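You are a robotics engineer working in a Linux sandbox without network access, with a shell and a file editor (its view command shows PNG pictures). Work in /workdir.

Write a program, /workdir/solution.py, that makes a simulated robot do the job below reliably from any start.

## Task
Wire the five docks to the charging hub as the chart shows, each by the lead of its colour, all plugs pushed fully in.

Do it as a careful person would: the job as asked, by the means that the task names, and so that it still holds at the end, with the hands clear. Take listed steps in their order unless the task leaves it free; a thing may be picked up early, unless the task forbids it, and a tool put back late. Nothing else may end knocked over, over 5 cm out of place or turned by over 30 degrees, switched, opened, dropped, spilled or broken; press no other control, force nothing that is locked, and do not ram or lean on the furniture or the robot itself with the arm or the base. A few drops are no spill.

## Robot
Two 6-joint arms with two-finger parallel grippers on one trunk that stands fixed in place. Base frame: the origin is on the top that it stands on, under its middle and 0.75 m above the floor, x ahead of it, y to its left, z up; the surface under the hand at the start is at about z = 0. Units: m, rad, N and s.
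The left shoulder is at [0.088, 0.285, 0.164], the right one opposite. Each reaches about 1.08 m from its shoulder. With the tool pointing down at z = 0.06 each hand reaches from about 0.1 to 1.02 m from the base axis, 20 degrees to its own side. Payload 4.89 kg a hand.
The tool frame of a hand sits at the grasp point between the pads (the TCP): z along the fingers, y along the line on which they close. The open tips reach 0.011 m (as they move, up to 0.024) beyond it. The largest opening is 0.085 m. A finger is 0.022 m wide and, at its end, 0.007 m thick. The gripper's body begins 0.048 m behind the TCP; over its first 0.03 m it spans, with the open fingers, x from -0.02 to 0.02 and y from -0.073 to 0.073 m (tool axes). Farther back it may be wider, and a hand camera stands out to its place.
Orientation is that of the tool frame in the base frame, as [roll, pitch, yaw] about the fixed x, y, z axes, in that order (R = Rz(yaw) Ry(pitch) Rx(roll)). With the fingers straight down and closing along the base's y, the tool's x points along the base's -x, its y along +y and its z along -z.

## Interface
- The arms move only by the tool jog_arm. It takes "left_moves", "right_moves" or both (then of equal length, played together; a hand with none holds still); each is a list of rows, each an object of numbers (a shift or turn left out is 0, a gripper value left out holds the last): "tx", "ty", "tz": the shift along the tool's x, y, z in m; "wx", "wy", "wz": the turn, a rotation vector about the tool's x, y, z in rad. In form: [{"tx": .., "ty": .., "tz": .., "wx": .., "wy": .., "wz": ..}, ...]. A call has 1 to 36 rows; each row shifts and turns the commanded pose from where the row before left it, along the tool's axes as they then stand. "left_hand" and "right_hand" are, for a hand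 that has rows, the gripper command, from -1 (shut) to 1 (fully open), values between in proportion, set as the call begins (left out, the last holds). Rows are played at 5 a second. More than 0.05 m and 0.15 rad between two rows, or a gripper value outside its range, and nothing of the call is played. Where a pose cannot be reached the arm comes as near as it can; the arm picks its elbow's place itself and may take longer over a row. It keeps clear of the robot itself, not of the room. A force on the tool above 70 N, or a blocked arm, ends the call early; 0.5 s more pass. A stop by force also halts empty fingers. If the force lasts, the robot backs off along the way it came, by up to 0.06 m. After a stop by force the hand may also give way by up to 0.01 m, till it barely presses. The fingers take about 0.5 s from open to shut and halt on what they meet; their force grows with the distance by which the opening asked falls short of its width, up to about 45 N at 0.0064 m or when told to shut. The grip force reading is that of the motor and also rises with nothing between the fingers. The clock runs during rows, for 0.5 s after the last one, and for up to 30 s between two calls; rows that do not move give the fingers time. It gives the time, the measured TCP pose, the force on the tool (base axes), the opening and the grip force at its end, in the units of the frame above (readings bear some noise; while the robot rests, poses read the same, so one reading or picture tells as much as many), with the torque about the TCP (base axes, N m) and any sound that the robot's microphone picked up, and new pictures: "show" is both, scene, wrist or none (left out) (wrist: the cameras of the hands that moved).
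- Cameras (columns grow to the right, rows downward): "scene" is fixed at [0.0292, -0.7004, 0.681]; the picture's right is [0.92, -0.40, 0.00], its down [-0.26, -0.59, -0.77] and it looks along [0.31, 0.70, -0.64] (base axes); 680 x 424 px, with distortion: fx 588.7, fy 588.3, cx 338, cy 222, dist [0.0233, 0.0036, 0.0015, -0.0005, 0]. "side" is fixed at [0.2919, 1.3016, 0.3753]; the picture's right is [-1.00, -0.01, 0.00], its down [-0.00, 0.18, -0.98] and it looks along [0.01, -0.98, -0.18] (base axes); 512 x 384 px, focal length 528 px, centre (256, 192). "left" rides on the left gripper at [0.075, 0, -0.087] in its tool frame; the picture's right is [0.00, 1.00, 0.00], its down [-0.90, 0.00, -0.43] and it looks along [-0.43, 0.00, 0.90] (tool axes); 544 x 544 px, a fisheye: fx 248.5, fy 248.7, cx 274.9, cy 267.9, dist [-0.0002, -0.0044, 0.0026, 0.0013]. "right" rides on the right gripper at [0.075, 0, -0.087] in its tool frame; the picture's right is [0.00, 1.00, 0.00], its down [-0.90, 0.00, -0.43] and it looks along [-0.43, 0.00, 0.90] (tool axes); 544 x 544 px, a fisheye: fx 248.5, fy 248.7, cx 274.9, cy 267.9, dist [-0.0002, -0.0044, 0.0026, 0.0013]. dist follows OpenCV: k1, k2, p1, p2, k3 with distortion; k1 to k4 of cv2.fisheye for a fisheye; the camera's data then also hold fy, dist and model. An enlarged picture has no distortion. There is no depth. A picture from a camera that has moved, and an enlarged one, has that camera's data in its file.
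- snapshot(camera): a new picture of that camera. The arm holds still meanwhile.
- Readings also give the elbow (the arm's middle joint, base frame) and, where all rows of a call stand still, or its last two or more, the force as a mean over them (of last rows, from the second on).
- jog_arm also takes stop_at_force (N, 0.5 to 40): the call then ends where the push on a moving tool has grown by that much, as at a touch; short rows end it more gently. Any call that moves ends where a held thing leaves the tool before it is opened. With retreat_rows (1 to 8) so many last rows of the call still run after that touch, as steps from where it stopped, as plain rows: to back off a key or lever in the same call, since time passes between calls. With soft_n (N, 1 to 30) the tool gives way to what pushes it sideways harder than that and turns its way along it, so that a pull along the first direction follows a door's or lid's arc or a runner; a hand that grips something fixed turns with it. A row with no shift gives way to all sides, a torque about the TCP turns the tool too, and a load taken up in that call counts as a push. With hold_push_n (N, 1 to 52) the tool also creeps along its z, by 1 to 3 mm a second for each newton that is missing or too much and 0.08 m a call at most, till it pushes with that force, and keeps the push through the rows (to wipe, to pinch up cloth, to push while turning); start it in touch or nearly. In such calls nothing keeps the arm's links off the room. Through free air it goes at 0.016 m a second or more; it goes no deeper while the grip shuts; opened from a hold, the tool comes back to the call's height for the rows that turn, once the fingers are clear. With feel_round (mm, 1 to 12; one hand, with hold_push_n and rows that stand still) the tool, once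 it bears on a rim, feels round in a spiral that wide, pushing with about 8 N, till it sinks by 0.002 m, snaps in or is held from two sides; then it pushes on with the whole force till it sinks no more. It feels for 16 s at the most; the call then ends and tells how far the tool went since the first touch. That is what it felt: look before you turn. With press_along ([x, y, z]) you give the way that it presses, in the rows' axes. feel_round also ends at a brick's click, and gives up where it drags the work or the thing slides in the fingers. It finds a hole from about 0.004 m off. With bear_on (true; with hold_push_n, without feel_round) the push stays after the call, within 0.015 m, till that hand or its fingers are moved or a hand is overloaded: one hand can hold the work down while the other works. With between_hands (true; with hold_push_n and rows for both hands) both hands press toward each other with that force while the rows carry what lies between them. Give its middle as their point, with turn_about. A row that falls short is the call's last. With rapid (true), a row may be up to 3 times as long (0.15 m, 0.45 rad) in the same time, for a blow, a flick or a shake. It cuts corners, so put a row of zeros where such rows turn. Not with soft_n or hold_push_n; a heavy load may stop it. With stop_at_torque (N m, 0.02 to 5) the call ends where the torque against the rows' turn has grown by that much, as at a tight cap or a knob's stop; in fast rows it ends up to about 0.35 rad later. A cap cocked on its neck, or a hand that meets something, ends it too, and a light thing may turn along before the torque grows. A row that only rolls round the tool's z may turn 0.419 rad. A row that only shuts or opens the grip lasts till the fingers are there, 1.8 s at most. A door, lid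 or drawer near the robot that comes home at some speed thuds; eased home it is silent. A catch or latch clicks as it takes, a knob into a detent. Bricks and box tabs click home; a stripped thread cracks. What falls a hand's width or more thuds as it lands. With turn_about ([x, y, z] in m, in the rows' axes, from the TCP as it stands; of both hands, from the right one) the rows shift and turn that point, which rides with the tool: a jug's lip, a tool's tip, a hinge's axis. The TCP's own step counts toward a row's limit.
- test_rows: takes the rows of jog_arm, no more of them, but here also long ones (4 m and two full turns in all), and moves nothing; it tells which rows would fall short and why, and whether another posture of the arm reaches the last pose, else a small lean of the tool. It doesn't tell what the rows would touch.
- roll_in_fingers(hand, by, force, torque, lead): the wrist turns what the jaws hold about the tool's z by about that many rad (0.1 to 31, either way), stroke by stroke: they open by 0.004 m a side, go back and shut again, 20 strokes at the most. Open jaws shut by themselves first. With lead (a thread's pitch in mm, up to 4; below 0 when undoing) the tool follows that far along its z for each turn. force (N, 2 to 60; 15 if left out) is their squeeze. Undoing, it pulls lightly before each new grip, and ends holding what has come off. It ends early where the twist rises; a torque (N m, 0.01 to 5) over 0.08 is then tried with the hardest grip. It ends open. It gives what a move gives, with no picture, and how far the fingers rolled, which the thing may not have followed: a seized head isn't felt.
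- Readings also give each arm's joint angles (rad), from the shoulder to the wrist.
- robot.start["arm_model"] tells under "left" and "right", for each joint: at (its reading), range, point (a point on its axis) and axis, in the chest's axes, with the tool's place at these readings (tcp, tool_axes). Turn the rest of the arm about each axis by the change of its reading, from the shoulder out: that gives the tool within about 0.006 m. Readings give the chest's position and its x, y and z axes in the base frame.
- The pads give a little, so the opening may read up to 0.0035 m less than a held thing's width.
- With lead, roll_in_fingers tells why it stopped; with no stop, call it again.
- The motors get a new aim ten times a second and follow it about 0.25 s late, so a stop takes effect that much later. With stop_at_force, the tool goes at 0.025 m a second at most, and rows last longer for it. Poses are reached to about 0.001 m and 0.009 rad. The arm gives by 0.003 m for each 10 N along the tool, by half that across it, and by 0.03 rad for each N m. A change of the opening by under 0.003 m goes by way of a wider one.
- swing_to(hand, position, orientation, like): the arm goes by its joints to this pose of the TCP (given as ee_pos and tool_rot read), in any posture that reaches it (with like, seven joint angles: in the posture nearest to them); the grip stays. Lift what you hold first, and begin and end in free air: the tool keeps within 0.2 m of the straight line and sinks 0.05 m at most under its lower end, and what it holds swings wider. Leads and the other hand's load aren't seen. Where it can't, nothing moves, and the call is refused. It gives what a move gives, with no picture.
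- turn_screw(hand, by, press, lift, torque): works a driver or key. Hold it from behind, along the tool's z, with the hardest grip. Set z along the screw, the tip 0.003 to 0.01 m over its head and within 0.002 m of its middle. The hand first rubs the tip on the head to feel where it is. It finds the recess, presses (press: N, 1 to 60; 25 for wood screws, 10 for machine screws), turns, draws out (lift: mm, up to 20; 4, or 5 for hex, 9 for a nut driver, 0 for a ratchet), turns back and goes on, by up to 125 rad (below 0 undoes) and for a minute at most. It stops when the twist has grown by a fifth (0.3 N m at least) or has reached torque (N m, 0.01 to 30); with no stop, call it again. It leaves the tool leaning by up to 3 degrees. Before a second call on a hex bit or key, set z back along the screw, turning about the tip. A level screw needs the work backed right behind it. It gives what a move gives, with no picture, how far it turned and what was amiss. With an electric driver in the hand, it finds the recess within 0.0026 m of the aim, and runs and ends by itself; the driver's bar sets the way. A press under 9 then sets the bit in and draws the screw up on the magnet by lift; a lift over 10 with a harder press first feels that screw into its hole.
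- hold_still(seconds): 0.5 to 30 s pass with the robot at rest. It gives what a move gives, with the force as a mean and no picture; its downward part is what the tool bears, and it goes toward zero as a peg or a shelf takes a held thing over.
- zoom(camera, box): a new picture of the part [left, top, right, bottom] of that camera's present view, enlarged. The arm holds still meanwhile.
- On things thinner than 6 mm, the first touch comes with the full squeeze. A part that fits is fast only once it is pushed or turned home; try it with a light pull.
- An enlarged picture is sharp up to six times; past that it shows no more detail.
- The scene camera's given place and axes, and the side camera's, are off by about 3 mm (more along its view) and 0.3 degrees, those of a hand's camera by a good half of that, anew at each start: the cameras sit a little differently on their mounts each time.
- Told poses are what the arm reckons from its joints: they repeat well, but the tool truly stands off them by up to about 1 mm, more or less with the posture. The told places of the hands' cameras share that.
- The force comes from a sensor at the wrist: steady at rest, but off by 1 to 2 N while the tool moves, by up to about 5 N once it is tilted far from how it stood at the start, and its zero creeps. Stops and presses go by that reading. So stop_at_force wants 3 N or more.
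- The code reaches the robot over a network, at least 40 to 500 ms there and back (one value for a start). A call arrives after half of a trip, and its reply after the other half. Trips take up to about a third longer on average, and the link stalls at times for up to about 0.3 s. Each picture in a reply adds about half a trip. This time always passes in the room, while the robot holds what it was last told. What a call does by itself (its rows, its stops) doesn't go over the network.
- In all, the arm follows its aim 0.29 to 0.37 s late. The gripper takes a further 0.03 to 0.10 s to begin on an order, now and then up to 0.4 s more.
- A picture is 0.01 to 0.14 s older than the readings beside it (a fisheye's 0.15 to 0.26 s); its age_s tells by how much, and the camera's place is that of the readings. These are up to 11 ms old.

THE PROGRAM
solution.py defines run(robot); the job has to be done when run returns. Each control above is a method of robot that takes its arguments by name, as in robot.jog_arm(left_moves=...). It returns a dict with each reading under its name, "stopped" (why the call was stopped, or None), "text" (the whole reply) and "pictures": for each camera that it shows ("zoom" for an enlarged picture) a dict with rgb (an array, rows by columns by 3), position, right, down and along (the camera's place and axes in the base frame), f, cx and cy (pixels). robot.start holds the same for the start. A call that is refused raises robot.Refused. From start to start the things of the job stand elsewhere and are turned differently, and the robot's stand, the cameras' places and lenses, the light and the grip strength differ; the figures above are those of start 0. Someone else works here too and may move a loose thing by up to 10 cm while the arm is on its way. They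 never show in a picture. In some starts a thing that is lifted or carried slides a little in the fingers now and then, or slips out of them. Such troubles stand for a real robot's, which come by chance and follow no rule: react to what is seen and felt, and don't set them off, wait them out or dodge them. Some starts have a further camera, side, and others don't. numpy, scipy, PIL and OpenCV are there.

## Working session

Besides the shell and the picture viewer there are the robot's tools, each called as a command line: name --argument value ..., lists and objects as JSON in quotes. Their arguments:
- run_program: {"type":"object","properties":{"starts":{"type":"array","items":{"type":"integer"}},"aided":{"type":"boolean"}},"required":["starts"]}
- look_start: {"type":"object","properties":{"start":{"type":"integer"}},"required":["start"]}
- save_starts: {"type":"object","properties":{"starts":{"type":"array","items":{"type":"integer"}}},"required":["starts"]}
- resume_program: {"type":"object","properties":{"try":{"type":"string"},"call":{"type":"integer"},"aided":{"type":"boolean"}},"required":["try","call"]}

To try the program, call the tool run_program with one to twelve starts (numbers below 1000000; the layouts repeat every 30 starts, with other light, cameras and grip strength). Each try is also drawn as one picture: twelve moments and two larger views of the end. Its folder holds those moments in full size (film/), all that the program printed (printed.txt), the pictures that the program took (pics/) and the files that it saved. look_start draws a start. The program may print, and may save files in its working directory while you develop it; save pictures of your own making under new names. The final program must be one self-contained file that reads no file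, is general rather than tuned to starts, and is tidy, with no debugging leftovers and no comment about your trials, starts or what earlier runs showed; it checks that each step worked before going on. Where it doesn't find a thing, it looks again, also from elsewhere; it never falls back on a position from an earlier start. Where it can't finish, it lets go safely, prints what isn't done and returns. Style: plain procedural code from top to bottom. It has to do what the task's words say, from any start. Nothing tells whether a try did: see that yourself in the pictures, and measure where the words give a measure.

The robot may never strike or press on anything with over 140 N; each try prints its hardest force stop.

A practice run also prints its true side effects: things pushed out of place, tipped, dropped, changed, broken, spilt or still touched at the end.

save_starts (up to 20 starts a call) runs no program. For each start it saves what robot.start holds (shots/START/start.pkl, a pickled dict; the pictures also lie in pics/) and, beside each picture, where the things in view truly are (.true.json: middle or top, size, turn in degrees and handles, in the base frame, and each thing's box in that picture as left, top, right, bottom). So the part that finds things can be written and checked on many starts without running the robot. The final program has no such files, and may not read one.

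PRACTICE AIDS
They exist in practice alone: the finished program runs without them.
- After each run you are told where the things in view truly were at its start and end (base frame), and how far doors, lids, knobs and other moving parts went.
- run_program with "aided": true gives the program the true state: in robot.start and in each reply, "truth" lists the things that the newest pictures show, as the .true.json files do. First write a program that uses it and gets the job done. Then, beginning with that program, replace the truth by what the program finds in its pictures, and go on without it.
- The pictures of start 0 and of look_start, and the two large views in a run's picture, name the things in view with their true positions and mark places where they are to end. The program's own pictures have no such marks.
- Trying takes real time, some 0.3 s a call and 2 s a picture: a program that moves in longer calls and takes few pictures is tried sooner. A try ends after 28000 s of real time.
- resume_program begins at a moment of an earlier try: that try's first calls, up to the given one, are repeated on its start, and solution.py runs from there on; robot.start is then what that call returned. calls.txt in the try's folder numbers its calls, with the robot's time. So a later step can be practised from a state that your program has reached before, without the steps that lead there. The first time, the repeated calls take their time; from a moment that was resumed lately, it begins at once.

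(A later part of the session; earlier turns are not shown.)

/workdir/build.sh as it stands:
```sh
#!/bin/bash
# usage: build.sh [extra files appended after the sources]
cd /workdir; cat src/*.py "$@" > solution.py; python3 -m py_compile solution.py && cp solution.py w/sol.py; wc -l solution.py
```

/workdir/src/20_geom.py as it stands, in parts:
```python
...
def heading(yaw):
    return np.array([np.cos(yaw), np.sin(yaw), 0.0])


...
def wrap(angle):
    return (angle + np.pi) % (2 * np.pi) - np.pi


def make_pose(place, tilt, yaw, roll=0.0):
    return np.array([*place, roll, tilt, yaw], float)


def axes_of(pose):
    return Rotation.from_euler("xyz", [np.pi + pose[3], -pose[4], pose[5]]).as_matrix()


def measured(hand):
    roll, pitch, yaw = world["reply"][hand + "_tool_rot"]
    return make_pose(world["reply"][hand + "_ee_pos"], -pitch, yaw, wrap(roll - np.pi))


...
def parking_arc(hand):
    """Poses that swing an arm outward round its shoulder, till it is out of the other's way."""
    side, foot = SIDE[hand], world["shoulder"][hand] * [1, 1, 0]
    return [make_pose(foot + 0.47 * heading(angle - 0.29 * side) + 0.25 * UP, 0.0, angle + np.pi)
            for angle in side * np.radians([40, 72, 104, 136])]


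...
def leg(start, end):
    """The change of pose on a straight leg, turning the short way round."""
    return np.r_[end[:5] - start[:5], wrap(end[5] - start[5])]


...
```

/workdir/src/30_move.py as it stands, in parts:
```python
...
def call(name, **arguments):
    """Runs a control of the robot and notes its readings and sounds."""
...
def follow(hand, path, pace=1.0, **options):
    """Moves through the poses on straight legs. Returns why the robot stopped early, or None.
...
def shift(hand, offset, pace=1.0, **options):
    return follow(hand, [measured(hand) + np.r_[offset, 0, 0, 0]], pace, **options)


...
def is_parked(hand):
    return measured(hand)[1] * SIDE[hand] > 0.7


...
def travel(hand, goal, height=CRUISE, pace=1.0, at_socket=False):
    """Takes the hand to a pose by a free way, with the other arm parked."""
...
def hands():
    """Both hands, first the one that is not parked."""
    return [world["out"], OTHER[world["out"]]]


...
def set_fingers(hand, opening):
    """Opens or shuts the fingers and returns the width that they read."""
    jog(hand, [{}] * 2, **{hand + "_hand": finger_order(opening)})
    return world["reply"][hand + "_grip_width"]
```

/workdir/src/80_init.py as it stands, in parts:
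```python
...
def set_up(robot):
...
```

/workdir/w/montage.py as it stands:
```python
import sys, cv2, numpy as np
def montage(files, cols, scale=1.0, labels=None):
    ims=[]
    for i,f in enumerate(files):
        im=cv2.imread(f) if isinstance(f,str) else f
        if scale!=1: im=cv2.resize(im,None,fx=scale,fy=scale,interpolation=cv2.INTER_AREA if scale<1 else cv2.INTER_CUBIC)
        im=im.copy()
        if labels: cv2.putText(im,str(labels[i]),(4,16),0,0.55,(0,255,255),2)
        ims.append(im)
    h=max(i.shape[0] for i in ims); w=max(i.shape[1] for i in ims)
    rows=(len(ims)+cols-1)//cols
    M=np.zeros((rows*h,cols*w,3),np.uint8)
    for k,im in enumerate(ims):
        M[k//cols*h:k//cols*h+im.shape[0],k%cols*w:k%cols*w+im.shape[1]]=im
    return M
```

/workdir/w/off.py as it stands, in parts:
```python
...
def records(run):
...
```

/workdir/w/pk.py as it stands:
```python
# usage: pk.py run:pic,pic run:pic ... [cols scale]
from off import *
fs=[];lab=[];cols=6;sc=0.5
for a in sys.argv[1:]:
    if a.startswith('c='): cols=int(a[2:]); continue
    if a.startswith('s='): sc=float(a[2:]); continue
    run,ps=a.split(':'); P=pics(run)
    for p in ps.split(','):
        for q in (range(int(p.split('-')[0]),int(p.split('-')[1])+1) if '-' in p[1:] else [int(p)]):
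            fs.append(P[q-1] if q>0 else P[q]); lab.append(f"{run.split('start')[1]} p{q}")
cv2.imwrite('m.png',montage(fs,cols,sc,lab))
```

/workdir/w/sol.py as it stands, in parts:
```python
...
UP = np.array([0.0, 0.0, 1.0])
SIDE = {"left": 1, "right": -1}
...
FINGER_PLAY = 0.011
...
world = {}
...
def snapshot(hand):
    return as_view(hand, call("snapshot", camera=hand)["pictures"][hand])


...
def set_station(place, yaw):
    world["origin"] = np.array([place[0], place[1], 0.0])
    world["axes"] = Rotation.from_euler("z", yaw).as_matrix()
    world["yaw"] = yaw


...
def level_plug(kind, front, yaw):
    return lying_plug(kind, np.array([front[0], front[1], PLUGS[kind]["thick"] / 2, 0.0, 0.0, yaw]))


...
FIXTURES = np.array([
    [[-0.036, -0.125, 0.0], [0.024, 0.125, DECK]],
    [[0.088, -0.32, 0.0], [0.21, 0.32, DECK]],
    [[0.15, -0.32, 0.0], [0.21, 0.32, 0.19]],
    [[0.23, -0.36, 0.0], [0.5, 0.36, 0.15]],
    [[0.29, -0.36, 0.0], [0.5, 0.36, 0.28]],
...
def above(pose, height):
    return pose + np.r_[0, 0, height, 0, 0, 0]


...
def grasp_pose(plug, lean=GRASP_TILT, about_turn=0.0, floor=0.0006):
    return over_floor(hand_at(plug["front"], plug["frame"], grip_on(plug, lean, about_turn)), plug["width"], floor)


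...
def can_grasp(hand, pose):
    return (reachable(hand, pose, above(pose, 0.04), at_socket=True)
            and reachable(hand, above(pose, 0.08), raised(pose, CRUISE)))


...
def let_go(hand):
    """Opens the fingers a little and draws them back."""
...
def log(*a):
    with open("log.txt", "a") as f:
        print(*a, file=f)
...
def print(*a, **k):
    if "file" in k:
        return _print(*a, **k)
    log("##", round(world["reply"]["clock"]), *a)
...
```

View /workdir/w/m.png

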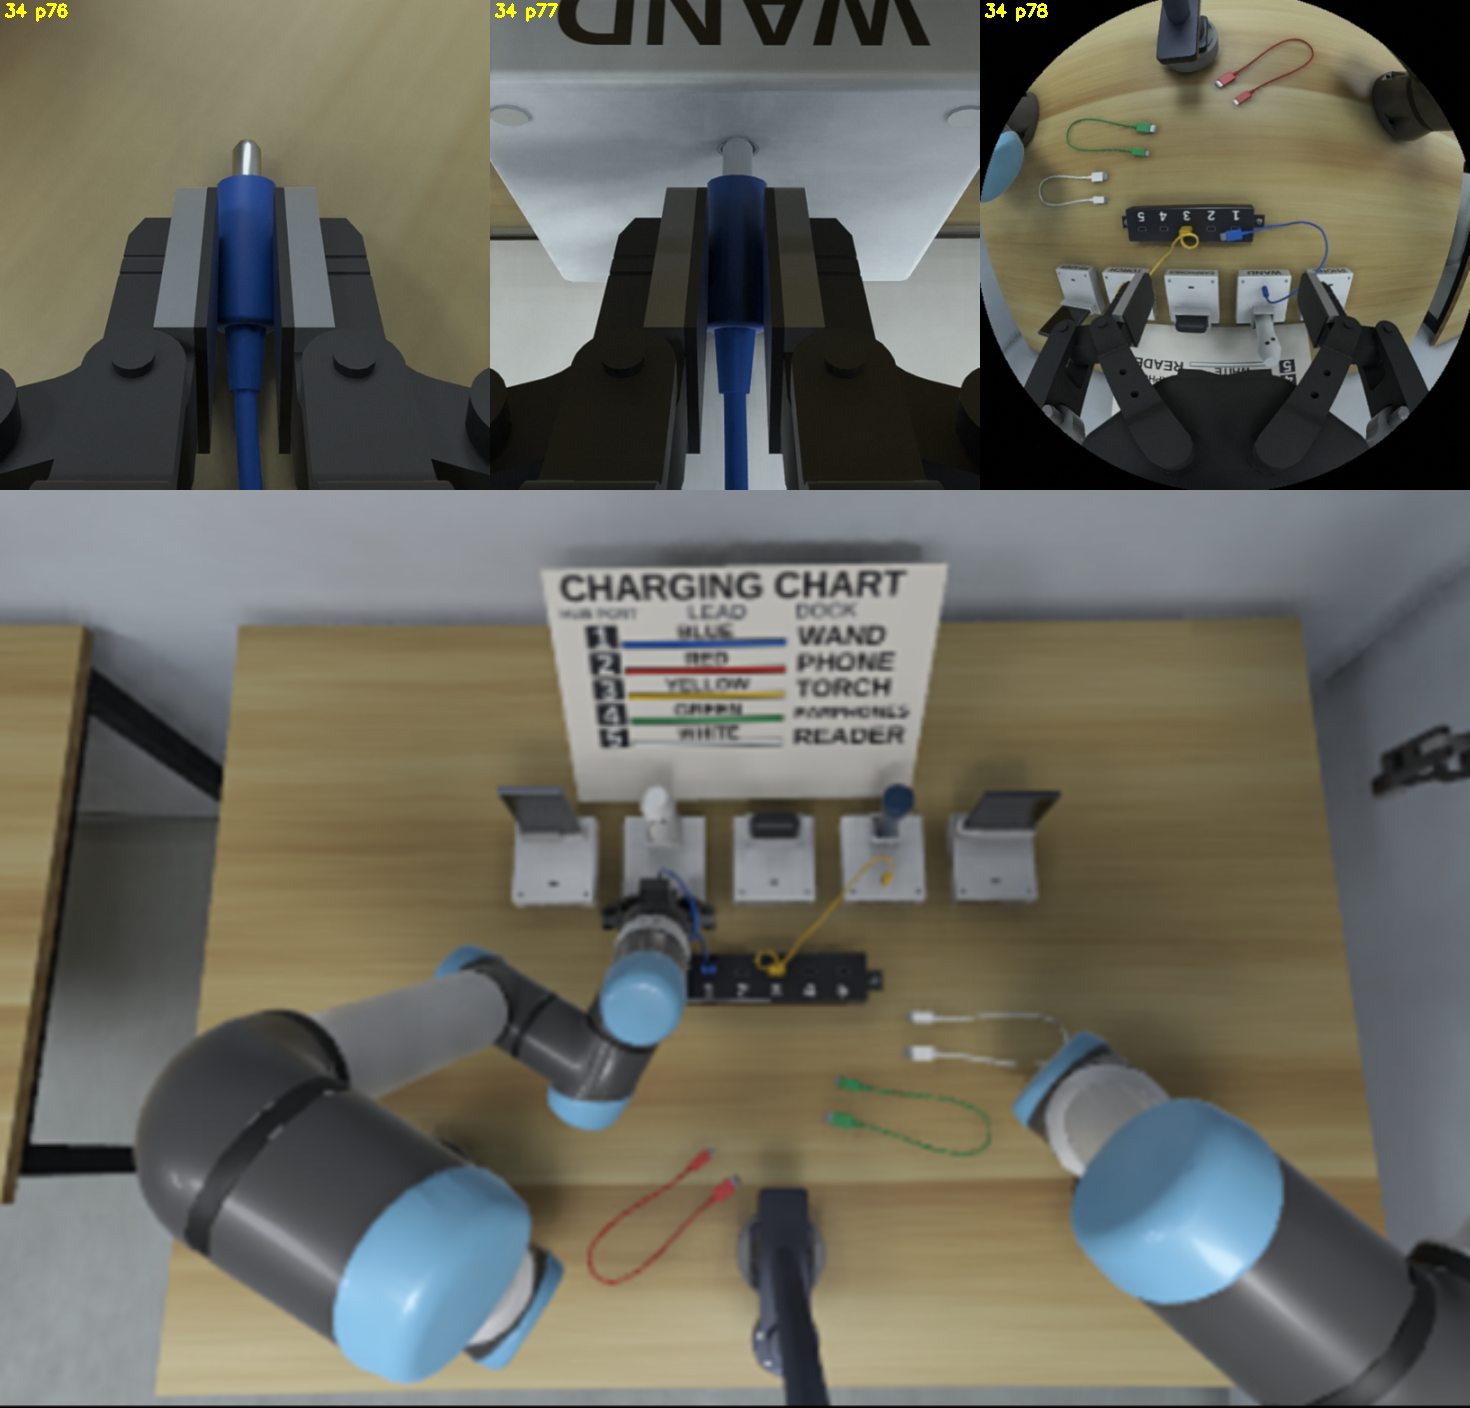

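```bash
cd /workdir && n=$(grep -n "green dock" runs/012_start54/log.txt | tail -1 | cut -d: -f1); sed -n "$n,$((n+42))p" runs/012_start54/log.txt | sed 's/ \+/ /g; s/the force on the tool changed by as much.*//' | cut -c1-260; cd w; python3 - <<'E'
from off import *
rs=records('012_start54'); last=None
for r in rs:
    for t in r['truth'] or []:
        if t['name']=='green small plug':
            s=(t['centre'],t['tilt'],t['yaw'])
            if s!=last: print(r['pic'],r['n'],s)
            last=s
print(rs[-1]['T']['green small plug'])
E
grep -h "^## [0-9]* \(wide\|flat\|round\) " ../runs/012_start*/log.txt | sed 's/ \+/ /g' | awk '{print $3,$4,$6,$8,$9,$11,$12,$13}' | sort | column -c 200
```

```text
## 961 green dock flat pic 192 [ 0.166 -0.002] [ -4. 0. -179.] low 0 views 2 mis 0.01 true slope 0 err [ 1.1 -0.5 0.4]
 [470] t=965.6 right n=10 [ 0.1957 -0.0013 0.065 ] [ -0.2 54.9 -179.1] F=[1.8, -1.3, -1.5] w=0.0852 
 [471] t=967.2 right n=2 [ 0.1957 -0.0013 0.065 ] [ -0.2 54.8 -179.1] F=[1.4, -1.0, -1.7] w=0.0425 {'right_hand': -0.0117647058823529} 
 [472] pic193 zoom {'camera': 'right', 'box': [218, 275, 330, 386]}
 [473] t=969.3 right n=3 [ 0.1961 -0.0012 0.0449] [ -0.2 54.9 -179.1] F=[1.6, -1.4, -1.3] w=0.0245 {'right_hand': -0.43529411764705883} 
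 [474] t=971.5 right n=3 [ 0.1963 -0.0003 0.0237] [ -0.2 54.8 -179.1] F=[1.7, -1.3, -1.3] w=0.0245 {'stop_at_force': 6} 
 [475] t=973.0 right n=2 [ 0.1963 -0.0003 0.0237] [ -0.2 54.8 -179.1] F=[2.1, -1.5, -1.2] w=0.0132 {'right_hand': -1.0} 
 [476] pic194 zoom {'camera': 'right', 'box': [204, 232, 345, 373]}
## inhand pic 194 right err [ 1.2 0.5 -0.3] tilt 90 thought 90 w 0.0132
 [477] t=976.0 right n=8 [ 0.2322 -0.0183 0.1394] [ -0.2 54.9 -179.1] F=[2.2, -1.1, -1.7] w=0.0132 
 [478] t=983.0 right n=30 [ 0.4553 -0.0498 0.1368] [ 0.2 -35.1 -179.9] F=[-1.2, 0.2, 0.6] w=0.0127 
 [479] t=986.6 right n=5 [ 0.4538 -0.0504 0.081 ] [ 0.1 -35.1 -179.9] F=[-0.5, 0.3, 1.2] w=0.0127 {'stop_at_force': 8} 
 [480] t=988.8 right n=12 [ 0.4549 -0.0506 0.0703] [ 0.1 -35.1 -179.9] F=[-0.7, -0.1, 0.7] w=0.0127 {'stop_at_force': 3} ["stopped in row 7 (right hand): 
 [481] t=990.7 right n=5 [ 0.4664 -0.0509 0.0725] [ 0.2 -34.6 179.7] F=[-0.8, 0.3, 0.8] w=0.0127 
 [482] t=992.3 right n=5 [ 0.466 -0.0505 0.0699] [ -0.5 -35. 179.8] F=[-0.4, 0.1, 0.8] w=0.0127 {'stop_at_force': 3} ["stopped in row 4 (right hand): 
 [483] pic195 zoom {'camera': 'right', 'box': [204, 232, 345, 373]}
## inhand pic 195 right err [ 0.7 -0.4 -0.7] tilt 1 thought 0 w 0.0127
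 [484] t=1005.5 right n=3 [ 0.4646 -0.0524 0.0604] [ -4. -41.3 178. ] F=[-0.9, -0.2, 1.1] w=0.0132 {'hold_push_n': 16, 'feel_round': 4} ['the right tool went since the first touch: [-0.0018, -0.0021, -0.006]', 'stopped in row 3 (right hand): it sank and bears 
## 1006 jam 0.009899999999999999
 [485] t=1009.4 right n=15 [ 0.4628 -0.0521 0.0585] [ -4.2 -44.4 177.1] F=[-4.7, 1.9, 16.8] w=0.0132 {'hold_push_n': 18, 'soft_n': 2} 
## 1009 flat right extra 4.1 depth 11.8 [] off [-4.0214 -1.6015]
 [486] t=1011.3 right n=5 [ 0.4641 -0.0523 0.0713] [ -4.1 -43.4 177.3] F=[-0.7, 0.2, 0.4] w=0.0132 
 [487] t=1013.5 right n=6 [ 0.4546 -0.0429 0.0808] [ 0.6 -35.2 -179.8] F=[-0.2, 0.1, 0.5] w=0.0132 {'stop_at_force': 8} 
 [488] t=1015.8 right n=12 [ 0.4547 -0.0423 0.0697] [ -0. -35.2 179.8] F=[-0.6, -0.4, 1.7] w=0.0132 {'stop_at_force': 3} ["stopped in row 7 (right hand): 
 [489] t=1017.7 right n=5 [ 0.467 -0.0505 0.0715] [ 0.1 -34.7 -179.7] F=[-1.2, 0.1, 0.8] w=0.0132 
 [490] t=1019.3 right n=5 [ 0.4669 -0.0508 0.0699] [ 0.1 -35.2 179.8] F=[-1.0, -0.2, 2.1] w=0.0132 {'stop_at_force': 3} ["stopped in row 4 (right hand): 
 [491] pic196 zoom {'camera': 'right', 'box': [204, 232, 345, 373]}
## inhand pic 196 right err [-0.2 0.1 0.2] tilt 5 thought 0 w 0.0132
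 [492] t=1035.9 right n=3 [ 0.4664 -0.0507 0.0602] [ -0.7 -38.4 179.9] F=[0.2, -0.5, 1.2] w=0.0132 {'hold_push_n': 16, 'feel_round': 7} ['the right tool went since the first touch: [-0.0006, -0.0001, -0.0045]', 'heard: snap', 'stopped in row 3 (right hand): it
## 1036 flat right extra 3.5 depth 9.5 ['snap'] off [-0.4214 -0.2015]
 [493] t=1037.5 right n=2 [ 0.4663 -0.0507 0.0601] [ -0.8 -38.5 179.9] F=[-1.0, 0.1, 0.4] w=0.024 {'right_hand': -0.4305882352941177} 
 [494] t=1039.6 right n=6 [ 0.4442 -0.0512 0.1393] [ -0.8 -38.5 179.9] F=[-0.3, 0.1, 0.5] w=0.024 
 [495] t=1042.5 right n=10 [ 0.2856 -0.1368 0.2858] [ -0.1 5.8 -179.9] F=[0.5, -0.4, -0.9] w=0.024 
 [496] t=1044.5 right n=2 [ 0.2857 -0.1368 0.2857] [ -0.1 5.8 -180. ] F=[0.5, -0.8, -0.5] w=0.0847 {'right_hand': 1.0} 
 [497] pic197 snapshot {'camera': 'right'}
 [498] pic198 zoom {'camera': 'right', 'box': [140, 245, 230, 335]}
 [499] pic199 zoom {'camera': 'right', 'box': [141, 222, 231, 312]}
 [500] t=1049.8 right n=9 [ 0.5001 -0.3185 0.21 ] [ -0. 37.4 -179.9] F=[1.5, -0.6, -1.5] w=0.0847 
 [501] pic200 zoom {'camera': 'right', 'box': [254, 172, 344, 262]}
## 1050 white hub wide pic 200 [ 0.355 -0.27 ] [19. -2. 77.] low 0 views 2 mis 0.07 true slope 0 err [-0.7 -0.4 1.9]
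 [502] t=1056.5 right n=20 [ 0.3503 -0.2994 0.065 ] [ 6. 56.4 72.1] F=[0.9, -1.6, 1.2] w=0.0847 
 [503] t=1058.2 right n=2 [ 0.3502 -0.2993 0.065 ] [ 6. 56.4 72.1] F=[0.8, -1.6, 1.1] w=0.0425 {'right_hand': -0.0117647058823529} 
 [504] pic201 zoom {'camera': 'right', 'box': [220, 275, 334, 389]}
1 3 ([0.248, -0.208, 0.004], 90, 7.0)
175 411 ([0.251, -0.186, 0.004], 90, 68.0)
180 431 ([0.235, 0.046, 0.005], 84, 79.0)
181 437 ([0.235, 0.046, 0.005], 85, 79.0)
185 449 ([0.235, 0.046, 0.006], 84, 79.0)
189 459 ([0.235, 0.046, 0.006], 84, 80.0)
190 466 ([0.18, -0.001, 0.004], 90, 91.0)
194 476 ([0.18, -0.001, 0.004], 90, 92.0)
195 483 ([0.486, -0.05, 0.054], 1, 90.0)
196 491 ([0.486, -0.051, 0.055], 5, 91.0)
197 497 ([0.485, -0.053, 0.047], 10, 91.0)
{'name': 'green small plug', 'centre': [0.485, -0.053, 0.047], 'size': [0.013, 0.008, 0.042], 'yaw': 91.0, 'tilt': 10, 'foot_top_z': [0.024, 0.069]}bash: column: command not found
```

```bash
cd /workdir && python3 - <<'E'
import re,glob
for f in sorted(glob.glob('runs/01[12]_start*/log.txt')):
    L=open(f).read().splitlines()
    for i,l in enumerate(L):
        m=re.match(r'## \d+ (wide|flat|round) (\w+) extra (\S+) depth (\S+) (\[.*?\]) off (.*)',l)
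        if m:
            p=[x for x in L[i-3:i] if 'feel_round' in x][-1]
            w=re.search(r'first touch: (\[.*?\])',p); st=re.search(r"stopped in row.*?\): (.*?)['\"]",p)
            ang=re.search(r'\] \[(.*?)\] F',p)[1].split()
            print(f[5:8],f[-10:-8],m[1],m[3],m[4],m[5],w and w[1],ang[:2],st and st[1][:50])
E
```

```text
012 31 wide 1.3 9.6 ['snap'] [-0.0008, -0.0005, -0.007] ['0.2', '-36.7'] it sank and bears again, or is held from two sides
012 31 round -0.2 10.3 ['snap'] [-0.0006, -0.0004, -0.0064] ['0.1', '-37.6'] it sank and bears again, or is held from two sides
012 31 wide 1.8 9.4 ['snap'] [-0.0007, -0.0007, -0.0069] ['-0.1', '-36.2'] it sank and bears again, or is held from two sides
012 31 round 0.1 10.2 ['snap'] [-0.0007, -0.0004, -0.0067] ['-0.6', '-37.1'] it sank and bears again, or is held from two sides
012 31 wide 1.1 9.7 ['snap'] [-0.0007, -0.0001, -0.0062] ['-0.2', '-36.4'] it sank and bears again, or is held from two sides
012 31 flat 1.2 7.3 ['snap'] [-0.0012, -0.0009, -0.0062] ['-0.4', '-37.4'] it sank and bears again, or is held from two sides
012 31 wide -0.1 9.7 ['snap'] [-0.0009, -0.0003, -0.007] ['-0.3', '-36.7'] it sank and bears again, or is held from two sides
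012 31 flat 1.3 7.4 ['snap'] [-0.001, -0.0008, -0.0064] ['-0.3', '-37.'] it sank and bears again, or is held from two sides
012 34 wide 1.0 9.6 ['snap'] [-0.0008, 0.0003, -0.0068] ['-0.1', '-36.5'] it sank and bears again, or is held from two sides
012 34 round 0.4 10.4 ['snap'] [-0.001, 0.0, -0.0065] ['0.4', '-37.3'] it sank and bears again, or is held from two sides
012 34 wide 2.1 9.9 ['snap'] [-0.0017, 0.0, -0.0066] ['0.2', '-36.9'] it sank and bears again, or is held from two sides
012 34 round -0.2 10.3 ['snap'] [-0.001, 0.0, -0.0066] ['-0.2', '-37.3'] it sank and bears again, or is held from two sides
012 34 wide 1.8 9.9 ['snap'] [-0.0013, 0.0001, -0.0068] ['-0.1', '-37.4'] it sank and bears again, or is held from two sides
012 34 flat 0.9 7.3 ['snap'] [-0.0011, 0.0003, -0.0054] ['-0.2', '-36.6'] it sank and bears again, or is held from two sides
012 34 wide 1.9 9.7 ['snap'] [-0.0007, 0.0006, -0.0066] ['0.5', '-36.8'] it sank and bears again, or is held from two sides
012 34 flat 1.5 7.4 ['snap'] [-0.001, 0.0, -0.0056] ['0.', '-37.1'] it sank and bears again, or is held from two sides
012 37 wide -0.1 9.4 ['snap'] [-0.0006, -0.0004, -0.0067] ['-0.4', '-36.3'] it sank and bears again, or is held from two sides
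012 37 round 0.1 9.7 ['snap'] [-0.0003, 0.0003, -0.0068] ['0.6', '-36.1'] it sank and bears again, or is held from two sides
012 37 wide -0.6 9.8 ['snap'] [-0.0014, 0.0, -0.0067] ['-0.3', '-37.6'] it sank and bears again, or is held from two sides
012 45 wide 1.1 9.7 ['snap'] [-0.0007, -0.0005, -0.0062] ['-0.2', '-36.5'] it sank and bears again, or is held from two sides
012 45 round 0.8 9.9 ['snap'] [-0.0005, 0.0, -0.0065] ['0.3', '-36.4'] it sank and bears again, or is held from two sides
012 45 wide 1.8 9.4 ['snap'] [-0.0005, -0.0002, -0.0068] ['0.3', '-36.3'] it sank and bears again, or is held from two sides
012 45 round -0.2 9.7 ['snap'] [-0.0007, -0.0006, -0.0063] ['-0.6', '-37.1'] it sank and bears again, or is held from two sides
012 45 wide 2.2 9.6 ['snap'] [-0.0007, 0.0001, -0.0071] ['-0.1', '-36.4'] it sank and bears again, or is held from two sides
012 45 wide 1.4 9.6 ['snap'] [-0.0008, -0.0004, -0.0065] ['-0.3', '-36.2'] it sank and bears again, or is held from two sides
012 45 flat 2.4 7.6 ['snap'] [0.0015, -0.001, -0.006] ['-0.1', '-35.8'] it sank and bears again, or is held from two sides
012 54 wide 1.3 9.6 ['snap'] [-0.0009, 0.0, -0.0069] ['0.1', '-36.6'] it sank and bears again, or is held from two sides
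012 54 round 0.2 10.1 ['snap'] [-0.0007, 0.0, -0.0065] ['0.4', '-37.2'] it sank and bears again, or is held from two sides
012 54 wide 1.0 9.9 ['snap'] [-0.0015, 0.0001, -0.0084] ['0.', '-37.3'] it sank and bears again, or is held from two sides
012 54 round 0.3 10.2 ['snap'] [-0.0005, 0.0, -0.0065] ['0.4', '-37.4'] it sank and bears again, or is held from two sides
012 54 wide 0.8 9.3 ['snap'] [-0.0009, 0.0003, -0.0068] ['0.2', '-36.3'] it sank and bears again, or is held from two sides
012 54 flat 1.6 8.0 ['snap'] [-0.001, 0.0009, -0.0063] ['0.3', '-36.4'] it sank and bears again, or is held from two sides
012 54 wide 0.7 9.7 ['snap'] [-0.0008, -0.0001, -0.0068] ['-0.1', '-36.9'] it sank and bears again, or is held from two sides
012 54 flat 4.1 11.8 [] [-0.0018, -0.0021, -0.006] ['-4.', '-41.3'] it sank and bears again, or is held from two sides
012 54 flat 3.5 9.5 ['snap'] [-0.0006, -0.0001, -0.0045] ['-0.7', '-38.4'] it sank and bears again, or is held from two sides
012 54 wide 0.6 6.6 [] [-0.0033, -0.0015, -0.0024] ['-0.6', '-35.6'] None
012 54 wide -4.7 8.5 [] [-0.0008, -0.003, -0.008] ['0.', '-37.8'] it sank and bears again, or is held from two sides
012 56 wide 0.7 10.3 ['snap'] [-0.0001, 0.0015, -0.0072] ['0.5', '-36.6'] it sank and bears again, or is held from two sides
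012 56 round 0.4 10.3 ['snap'] [-0.0007, 0.0, -0.0062] ['0.4', '-37.'] it sank and bears again, or is held from two sides
012 56 wide 1.3 9.4 ['snap'] [-0.0004, 0.0001, -0.0066] ['-0.8', '-36.2'] it sank and bears again, or is held from two sides
012 56 round 0.5 9.6 ['snap'] [-0.0003, 0.0001, -0.0067] ['-0.4', '-36.4'] it sank and bears again, or is held from two sides
012 56 wide 1.0 10.1 ['snap'] [-0.0015, 0.0018, -0.0074] ['0.4', '-36.9'] it sank and bears again, or is held from two sides
012 56 flat 1.7 7.8 ['snap'] [-0.0017, 0.0016, -0.0062] ['0.4', '-36.8'] it sank and bears again, or is held from two sides
```

```bash
cd /workdir/w && python3 pk.py 012_start54:194,195,196,197 c=4 s=0.72 && python3 - <<'E'
import cv2,numpy as np,glob
m=cv2.imread('m.png'); fs=sorted(glob.glob('../runs/012_start54/film/*.png')); print(fs)
f=np.hstack([cv2.imread(x) for x in fs[-4:-2]])
f=cv2.resize(f,(m.shape[1],int(f.shape[0]*m.shape[1]/f.shape[1])))
cv2.imwrite('m.png',np.vstack([m,f]))
E
```

```text
['../runs/012_start54/film/00_0s.png', '../runs/012_start54/film/01_40s.png', '../runs/012_start54/film/02_81s.png', '../runs/012_start54/film/03_142s.png', '../runs/012_start54/film/04_201s.png', '../runs/012_start54/film/05_294s.png', '../runs/012_start54/film/06_416s.png', '../runs/012_start54/film/07_579s.png', '../runs/012_start54/film/08_760s.png', '../runs/012_start54/film/09_943s.png', '../runs/012_start54/film/10_1113s.png', '../runs/012_start54/film/11_1302s.png']
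```

View /workdir/w/m.png

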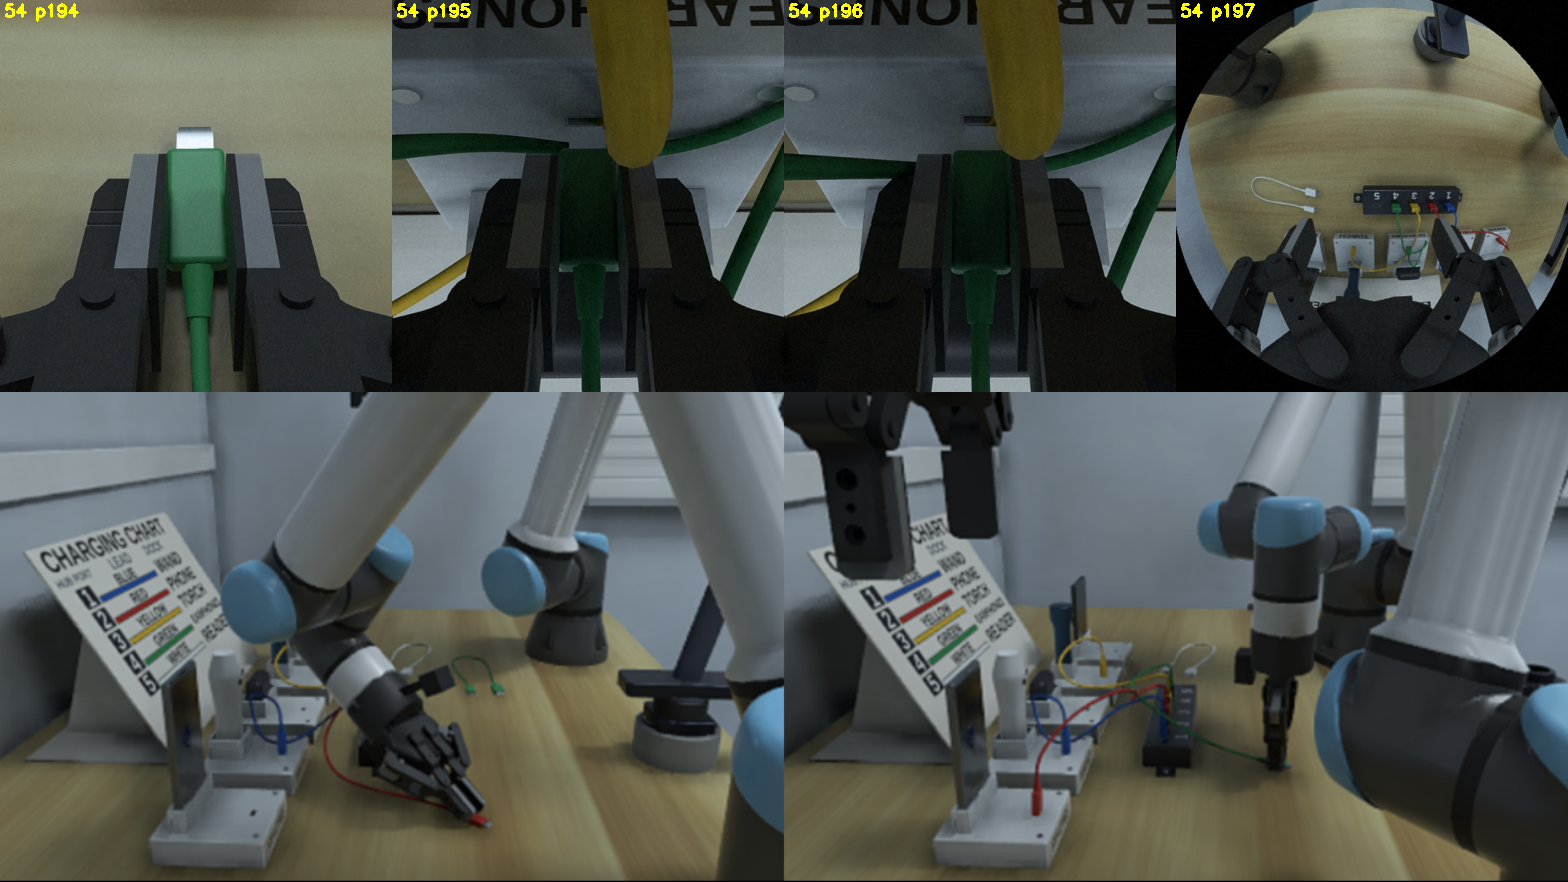

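```bash
cd /workdir && sed -i 's/foot + 0.47 \* heading(angle - 0.29 \* side) + 0.25 \* UP/foot + 0.43 * heading(angle - 0.32 * side) + 0.22 * UP/' src/20_geom.py && sed -i 's/return measured(hand)\[1\] \* SIDE\[hand\] > 0.7/return leg_length(measured(hand), parking_arc(hand)[-1]) < 1/' src/30_move.py && grep -n "^22[6-9]\|^230" runs/012_start34/calls.txt | cut -c1-150; grep -n "^49[1-4]" runs/012_start54/calls.txt | cut -c1-150; cat > w/x_wd.py <<'E'


def xsetup(robot):
    world.clear()
    world.update({"robot": robot, "reply": robot.start, "sounds": [], "held": None, "wiring": [],
                  "shoulder": {h: np.array([0.06, 0.42 * SIDE[h], 0.164]) for h in SIDE}})
def tr(r):
    return [(t["name"], t["centre"], t["tilt"]) for t in r.get("truth") or [] if "plug" in t["name"] and t["centre"][2] > 0.02]
def run(robot):
    xsetup(robot)
    hand = min(SIDE, key=lambda h: measured(h)[2])
    def rep(tag):
        r = world["reply"]
        s = robot.snapshot(camera=hand)
        print(tag, measured(hand).round(3), r[hand + "_force"], world["sounds"], [t for t in tr(s) if t[0][:2] in ("bl", "gr")])
    set_fingers(hand, world["reply"][hand + "_grip_width"] + FINGER_PLAY)
    rep("open")
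    ax = axes_of(measured(hand))[:, 2]
    shift(hand, -0.035 * ax, 0.7); rep("back")
    for k in range(3):
        shift(hand, 0.017 * UP, 0.7); rep("up")
    a = measured(hand); b = make_pose([0.2874, a[1] - 0.07, 0.285], 0.1, np.pi)
    for k in range(1, 8):
        follow(hand, [a + leg(a, b) * k / 10]); rep("go")
E
./build.sh w/x_wd.py
```

```text
226:226 450.5 s jog_arm
227:227 450.8 s zoom
228:228 454.7 s jog_arm
229:229 456.2 s jog_arm
230:230 458.4 s jog_arm
491:491 1019.6 s zoom
492:492 1035.9 s jog_arm
493:493 1037.5 s jog_arm
494:494 1039.6 s jog_arm
1483 solution.py
```

resume_program --try "012_start34" --call 228 --aided true

```text
start 34: the program ran to its end; ended at 478 s after 24 calls; force stops 0; side effects: blue charge lead is still touched; picture: runs/013_start34/film.png
truly, at the start (base frame, m): red charging lead middle [0.021, 0.159, 0.002]; red wide plug middle [0.068, 0.065, 0.005], turned -141.0 degrees; red small plug middle [0.102, 0.093, 0.004], turned -141.0 degrees; blue charging lead middle [0.178, 0.216, 0.002]; blue wide plug middle [0.201, 0.113, 0.005], turned -155.0 degrees; blue small plug middle [0.241, 0.132, 0.006], turned -155.0 degrees; green charging lead middle [0.146, -0.183, 0.002]; green wide plug middle [0.148, -0.078, 0.005], turned -13.0 degrees; green small plug middle [0.191, -0.089, 0.004], turned -13.0 degrees; yellow charging lead middle [0.337, 0.287, 0.002]; yellow wide plug middle [0.337, 0.181, 0.005], turned -168.0 degrees; yellow small plug middle [0.38, 0.19, 0.006], turned -168.0 degrees; white charging lead middle [0.245, -0.28, 0.002]; white wide plug middle [0.228, -0.176, 0.005], turned -3.0 degrees; white small plug middle [0.272, -0.18, 0.004], turned -3.0 degrees;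 docked torch middle [0.498, -0.135, 0.088], turned -90.0 degrees
truly, at the end (base frame, m): red charging lead middle [0.021, 0.159, 0.002]; red wide plug middle [0.068, 0.065, 0.005], turned -141.0 degrees; red small plug middle [0.102, 0.093, 0.004], turned -141.0 degrees; blue charging lead middle [0.372, 0.076, 0.211]; blue wide plug middle [0.293, -0.006, 0.277], turned -112.0 degrees; blue small plug middle [0.434, 0.134, 0.046], turned -122.0 degrees; green charging lead middle [0.146, -0.183, 0.002]; green wide plug middle [0.148, -0.078, 0.005], turned -13.0 degrees; green small plug middle [0.191, -0.089, 0.004], turned -13.0 degrees; yellow charging lead middle [0.38, -0.05, 0.062]; yellow wide plug middle [0.324, 0.0, 0.044], turned 91.0 degrees; yellow small plug middle [0.436, -0.135, 0.043], turned 112.0 degrees; white charging lead middle [0.245, -0.28, 0.002]; white wide plug middle [0.228, -0.176, 0.005], turned -3.0 degrees; white small plug middle [0.272, -0.18, 0.004], turned -3.0 degrees; docked wand middle [0.498, 0.135, 0.093], turned -90.0 degrees
open [ 0.417  0.134  0.06  -0.004 -0.651 -3.128] [0.3, -0.6, 0.5] [] [('blue wide plug', [0.324, 0.08, 0.044], 1), ('blue small plug', [0.436, 0.135, 0.043], 1)]
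back [ 0.395  0.134  0.088 -0.004 -0.651 -3.128] [0.7, -0.7, 0.0] [] [('blue wide plug', [0.324, 0.08, 0.044], 1), ('blue small plug', [0.436, 0.135, 0.043], 1)]
up [ 0.396  0.134  0.104 -0.004 -0.651 -3.128] [0.6, -0.6, -0.2] [] [('blue wide plug', [0.324, 0.08, 0.044], 1), ('blue small plug', [0.436, 0.135, 0.043], 1)]
up [ 0.396  0.134  0.121 -0.004 -0.651 -3.128] [0.4, -0.8, -0.3] [] [('blue wide plug', [0.324, 0.08, 0.044], 1), ('blue small plug', [0.436, 0.135, 0.043], 1)]
up [ 0.396  0.134  0.138 -0.004 -0.651 -3.128] [0.6, -0.5, -1.9] [] [('blue wide plug', [0.324, 0.08, 0.044], 1), ('blue small plug', [0.436, 0.135, 0.043], 1)]
go [ 0.385  0.127  0.146 -0.029 -0.577 -3.14 ] [3.1, 1.3, -16.4] [] [('blue wide plug', [0.325, 0.08, 0.044], 2), ('blue small plug', [0.433, 0.133, 0.044], 10)]
go [ 0.374  0.12   0.175  0.021 -0.499 -3.121] [0.6, -0.4, -0.5] ['pop'] [('blue wide plug', [0.297, 0.026, 0.129], 13), ('blue small plug', [0.434, 0.134, 0.046], 7)]
go [ 3.640e-01  1.120e-01  1.820e-01 -2.000e-03 -4.260e-01 -3.131e+00] [0.7, 0.2, -1.1] ['pop'] [('blue wide plug', [0.304, 0.033, 0.14], 11), ('blue small plug', [0.434, 0.134, 0.046], 7)]
go [ 0.353  0.106  0.197 -0.006 -0.351 -3.131] [0.5, -0.1, -1.1] ['pop'] [('blue wide plug', [0.305, 0.015, 0.174], 16), ('blue small plug', [0.434, 0.134, 0.046], 7)]
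go [ 3.410e-01  9.900e-02  2.120e-01  1.000e-03 -2.720e-01 -3.138e+00] [0.4, 0.1, -1.1] ['pop'] [('blue wide plug', [0.302, 0.008, 0.208], 24), ('blue small plug', [0.434, 0.134, 0.046], 7)]
go [ 0.331  0.092  0.227 -0.004 -0.199 -3.138] [0.2, 0.0, -1.2] ['pop'] [('blue wide plug', [0.295, -0.001, 0.244], 33), ('blue small plug', [0.434, 0.134, 0.046], 7)]
go [ 3.200e-01  8.500e-02  2.410e-01  1.000e-03 -1.260e-01 -3.135e+00] [0.3, 0.1, -0.7] ['pop'] [('blue wide plug', [0.292, -0.007, 0.279], 42), ('blue small plug', [0.434, 0.134, 0.046], 7)]
```

```bash
cd /workdir/w && python3 pk.py 013_start34:1,2,4,5,6,7 c=3 s=0.95
```

```text
(no output)
```

View /workdir/w/m.png

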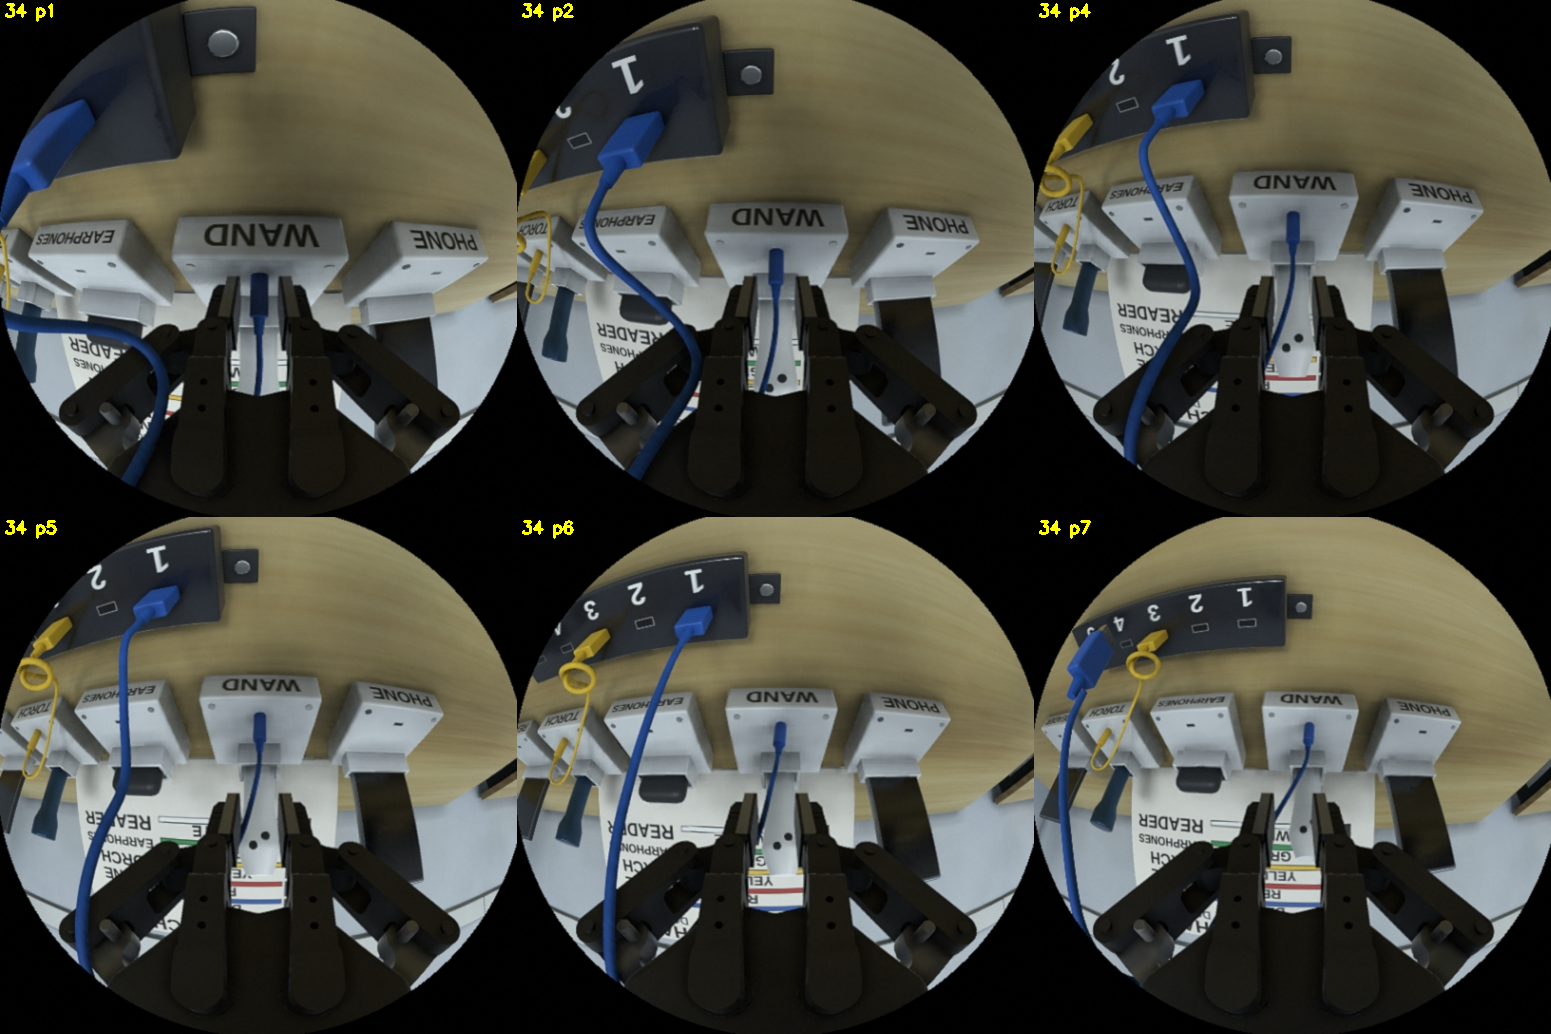

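```bash
cd /workdir && cat > w/x_wd.py <<'E'


def xsetup(robot):
    world.clear()
    world.update({"robot": robot, "reply": robot.start, "sounds": [], "held": None, "wiring": [],
                  "shoulder": {h: np.array([0.06, 0.42 * SIDE[h], 0.164]) for h in SIDE}})
def tr(r):
    return [(t["name"][:7], t["centre"], t["tilt"]) for t in r.get("truth") or [] if "plug" in t["name"] and t["centre"][2] > 0.02]
def run(robot):
    xsetup(robot)
    hand = min(SIDE, key=lambda h: measured(h)[2])
    def rep(tag):
        r = world["reply"]
        s = robot.snapshot(camera=hand)
        print(tag, r["clock"], measured(hand).round(3), r[hand + "_force"], r[hand + "_torque"], r["stopped"], world["sounds"], [t for t in tr(s) if t[0][:2] in ("bl", "gr")])
    set_fingers(hand, world["reply"][hand + "_grip_width"] + FINGER_PLAY)
    ax = axes_of(measured(hand))[:, 2]
    shift(hand, -0.045 * ax, 0.7); rep("back")
    a = measured(hand)
    shift(hand, (0.25 - a[2]) * UP, stop_at_force=3); rep("up"); print(world["reply"]["text"][:600])
    follow(hand, [a], 0.7)
    shift(hand, [0, 0.1, 0.04], stop_at_force=3); rep("side")
    shift(hand, (0.25 - measured(hand)[2]) * UP, stop_at_force=3); rep("up")
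E
./build.sh w/x_wd.py
```

```text
1482 solution.py
```

resume_program --try "012_start34" --call 228 --aided true

```text
start 34: the program ran to its end; ended at 476 s after 10 calls; force stops 0; side effects: none; picture: runs/014_start34/film.png
truly, at the start (base frame, m): red charging lead middle [0.021, 0.159, 0.002]; red wide plug middle [0.068, 0.065, 0.005], turned -141.0 degrees; red small plug middle [0.102, 0.093, 0.004], turned -141.0 degrees; blue charging lead middle [0.178, 0.216, 0.002]; blue wide plug middle [0.201, 0.113, 0.005], turned -155.0 degrees; blue small plug middle [0.241, 0.132, 0.006], turned -155.0 degrees; green charging lead middle [0.146, -0.183, 0.002]; green wide plug middle [0.148, -0.078, 0.005], turned -13.0 degrees; green small plug middle [0.191, -0.089, 0.004], turned -13.0 degrees; yellow charging lead middle [0.337, 0.287, 0.002]; yellow wide plug middle [0.337, 0.181, 0.005], turned -168.0 degrees; yellow small plug middle [0.38, 0.19, 0.006], turned -168.0 degrees; white charging lead middle [0.245, -0.28, 0.002]; white wide plug middle [0.228, -0.176, 0.005], turned -3.0 degrees; white small plug middle [0.272, -0.18, 0.004], turned -3.0 degrees; docked torch middle [0.498, -0.135, 0.088], turned -90.0 degrees
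truly, at the end (base frame, m): red charging lead middle [0.021, 0.159, 0.002]; red wide plug middle [0.068, 0.065, 0.005], turned -141.0 degrees; red small plug middle [0.102, 0.093, 0.004], turned -141.0 degrees; blue charging lead middle [0.377, 0.114, 0.136]; blue wide plug middle [0.324, 0.08, 0.044], turned 91.0 degrees; blue small plug middle [0.435, 0.134, 0.044], turned -122.0 degrees; green charging lead middle [0.146, -0.183, 0.002]; green wide plug middle [0.148, -0.078, 0.005], turned -13.0 degrees; green small plug middle [0.191, -0.089, 0.004], turned -13.0 degrees; yellow charging lead middle [0.38, -0.05, 0.062]; yellow wide plug middle [0.324, 0.0, 0.044], turned 91.0 degrees; yellow small plug middle [0.436, -0.135, 0.043], turned 112.0 degrees; white charging lead middle [0.245, -0.28, 0.002]; white wide plug middle [0.228, -0.176, 0.005], turned -3.0 degrees; white small plug middle [0.272, -0.18, 0.004], turned -3.0 degrees; docked phone middle [0.498, 0.27, 0.105], turned -90.0 degrees
back 457.9 [ 0.39   0.134  0.096 -0.004 -0.651 -3.128] [0.5, -0.8, -0.1] [0.07, 0.1, 0.06] None [] [('blue wi', [0.324, 0.08, 0.044], 1), ('blue sm', [0.436, 0.135, 0.043], 1)]
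up 461.4 [ 0.39   0.134  0.142 -0.006 -0.651 -3.128] [1.0, -0.8, -0.8] [0.1, 0.13, 0.08] stopped in row 2 (left hand): the force on the tool changed by as much as was asked; the commanded pose now lies on the row's line, as far along as the tool got [] [('blue wi', [0.324, 0.08, 0.044], 0), ('blue sm', [0.435, 0.134, 0.044], 5)]
clock: 461.4
left_ee_pos: [0.3901, 0.134, 0.1418]
left_tool_rot: [3.136, 0.651, -3.128]
left_force: [1.0, -0.8, -0.8]
left_torque: [0.1, 0.13, 0.08]
left_grip_width: 0.0212
left_finger_force: 0.1
left_joint angles: [0.606, -0.031, 0.0, 2.503, 3.025, 1.934, 0.515]
left_elbow: [0.045, 0.4222, 0.5891]
right_ee_pos: [0.4193, -0.5597, 0.3603]
right_tool_rot: [3.14, 0.002, 3.14]
right_force: [-0.6, -0.6, -0.2]
right_torque: [0.1, -0.09, -0.01]
right_grip_width: 0.0853
right_finger_force: 0.0
right_joint angles: [-0.728, -0.309, 0.0, 1.794, 1.484, 1.567, -0.726]
right_elbow: [-0.032, -0.3291, 0.569]

side 469.1 [ 0.389  0.233  0.134 -0.004 -0.651 -3.128] [0.5, -1.5, 0.3] [0.14, 0.11, 0.12] None [] [('blue wi', [0.324, 0.08, 0.044], 0), ('blue sm', [0.435, 0.134, 0.044], 4)]
up 475.5 [ 0.39   0.233  0.25  -0.004 -0.651 -3.128] [0.3, -0.7, -0.1] [0.05, 0.05, 0.02] None [] [('blue wi', [0.324, 0.08, 0.044], 0), ('blue sm', [0.435, 0.134, 0.044], 4)]
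```

```bash
cd /workdir && cat > w/x_skew.py <<'E'


def true_front(t):
    a=np.radians(t['yaw'])+np.pi/2; L=t['size'][2]
    return np.array(t['centre'])+heading(a)*(0.036-L/2),a
def run(robot):
    set_up(robot)
    set_station([0.3238, 0.0], 0.0); world["fixtures"] = FIXTURES
    T = {t["name"]: t for t in robot.start["truth"]}
    n = 0
    for name in [c + k for k in (" wide plug", " small plug") for c in ("blue", "green", "white", "red", "yellow")]:
        if name not in T: continue
        kind = "wide" if "wide" in name else "round" if name[0] in "by" else "flat"
        for skew in (15, -15, 25, -25):
            f, a = true_front(T[name]); a2 = a + np.radians(skew)
            p = level_plug(kind, f - 0.018 * heading(a) + 0.018 * heading(a2), a2)
            pose = grasp_pose(p)
            hand = next((h for h in hands() if can_grasp(h, pose)), None)
            if not hand or n > 11: continue
            n += 1
            try:
                travel(hand, above(pose, 0.03), at_socket=True)
            except Trouble as t:
                print(t); continue
            set_fingers(hand, p["width"] + FINGER_PLAY + 0.003)
            follow(hand, [pose], stop_at_force=6)
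            w = set_fingers(hand, 0)
            r = call("zoom", camera=hand, box=[202, 233, 344, 375])
            t = next(t for t in r["truth"] if t["name"] == name)
            g, b = true_front(t)
            print(name, skew, "w", w, "yaw err", round(np.degrees(wrap(b - a2))), "tilt", t["tilt"], "pos", (p["frame"].T @ (g - p["front"]) * 1e3).round(1))
            let_go(hand)
            T.update({t["name"]: t for t in call("snapshot", camera=hand)["truth"]})
E
./build.sh w/x_skew.py
```

```text
1492 solution.py
```

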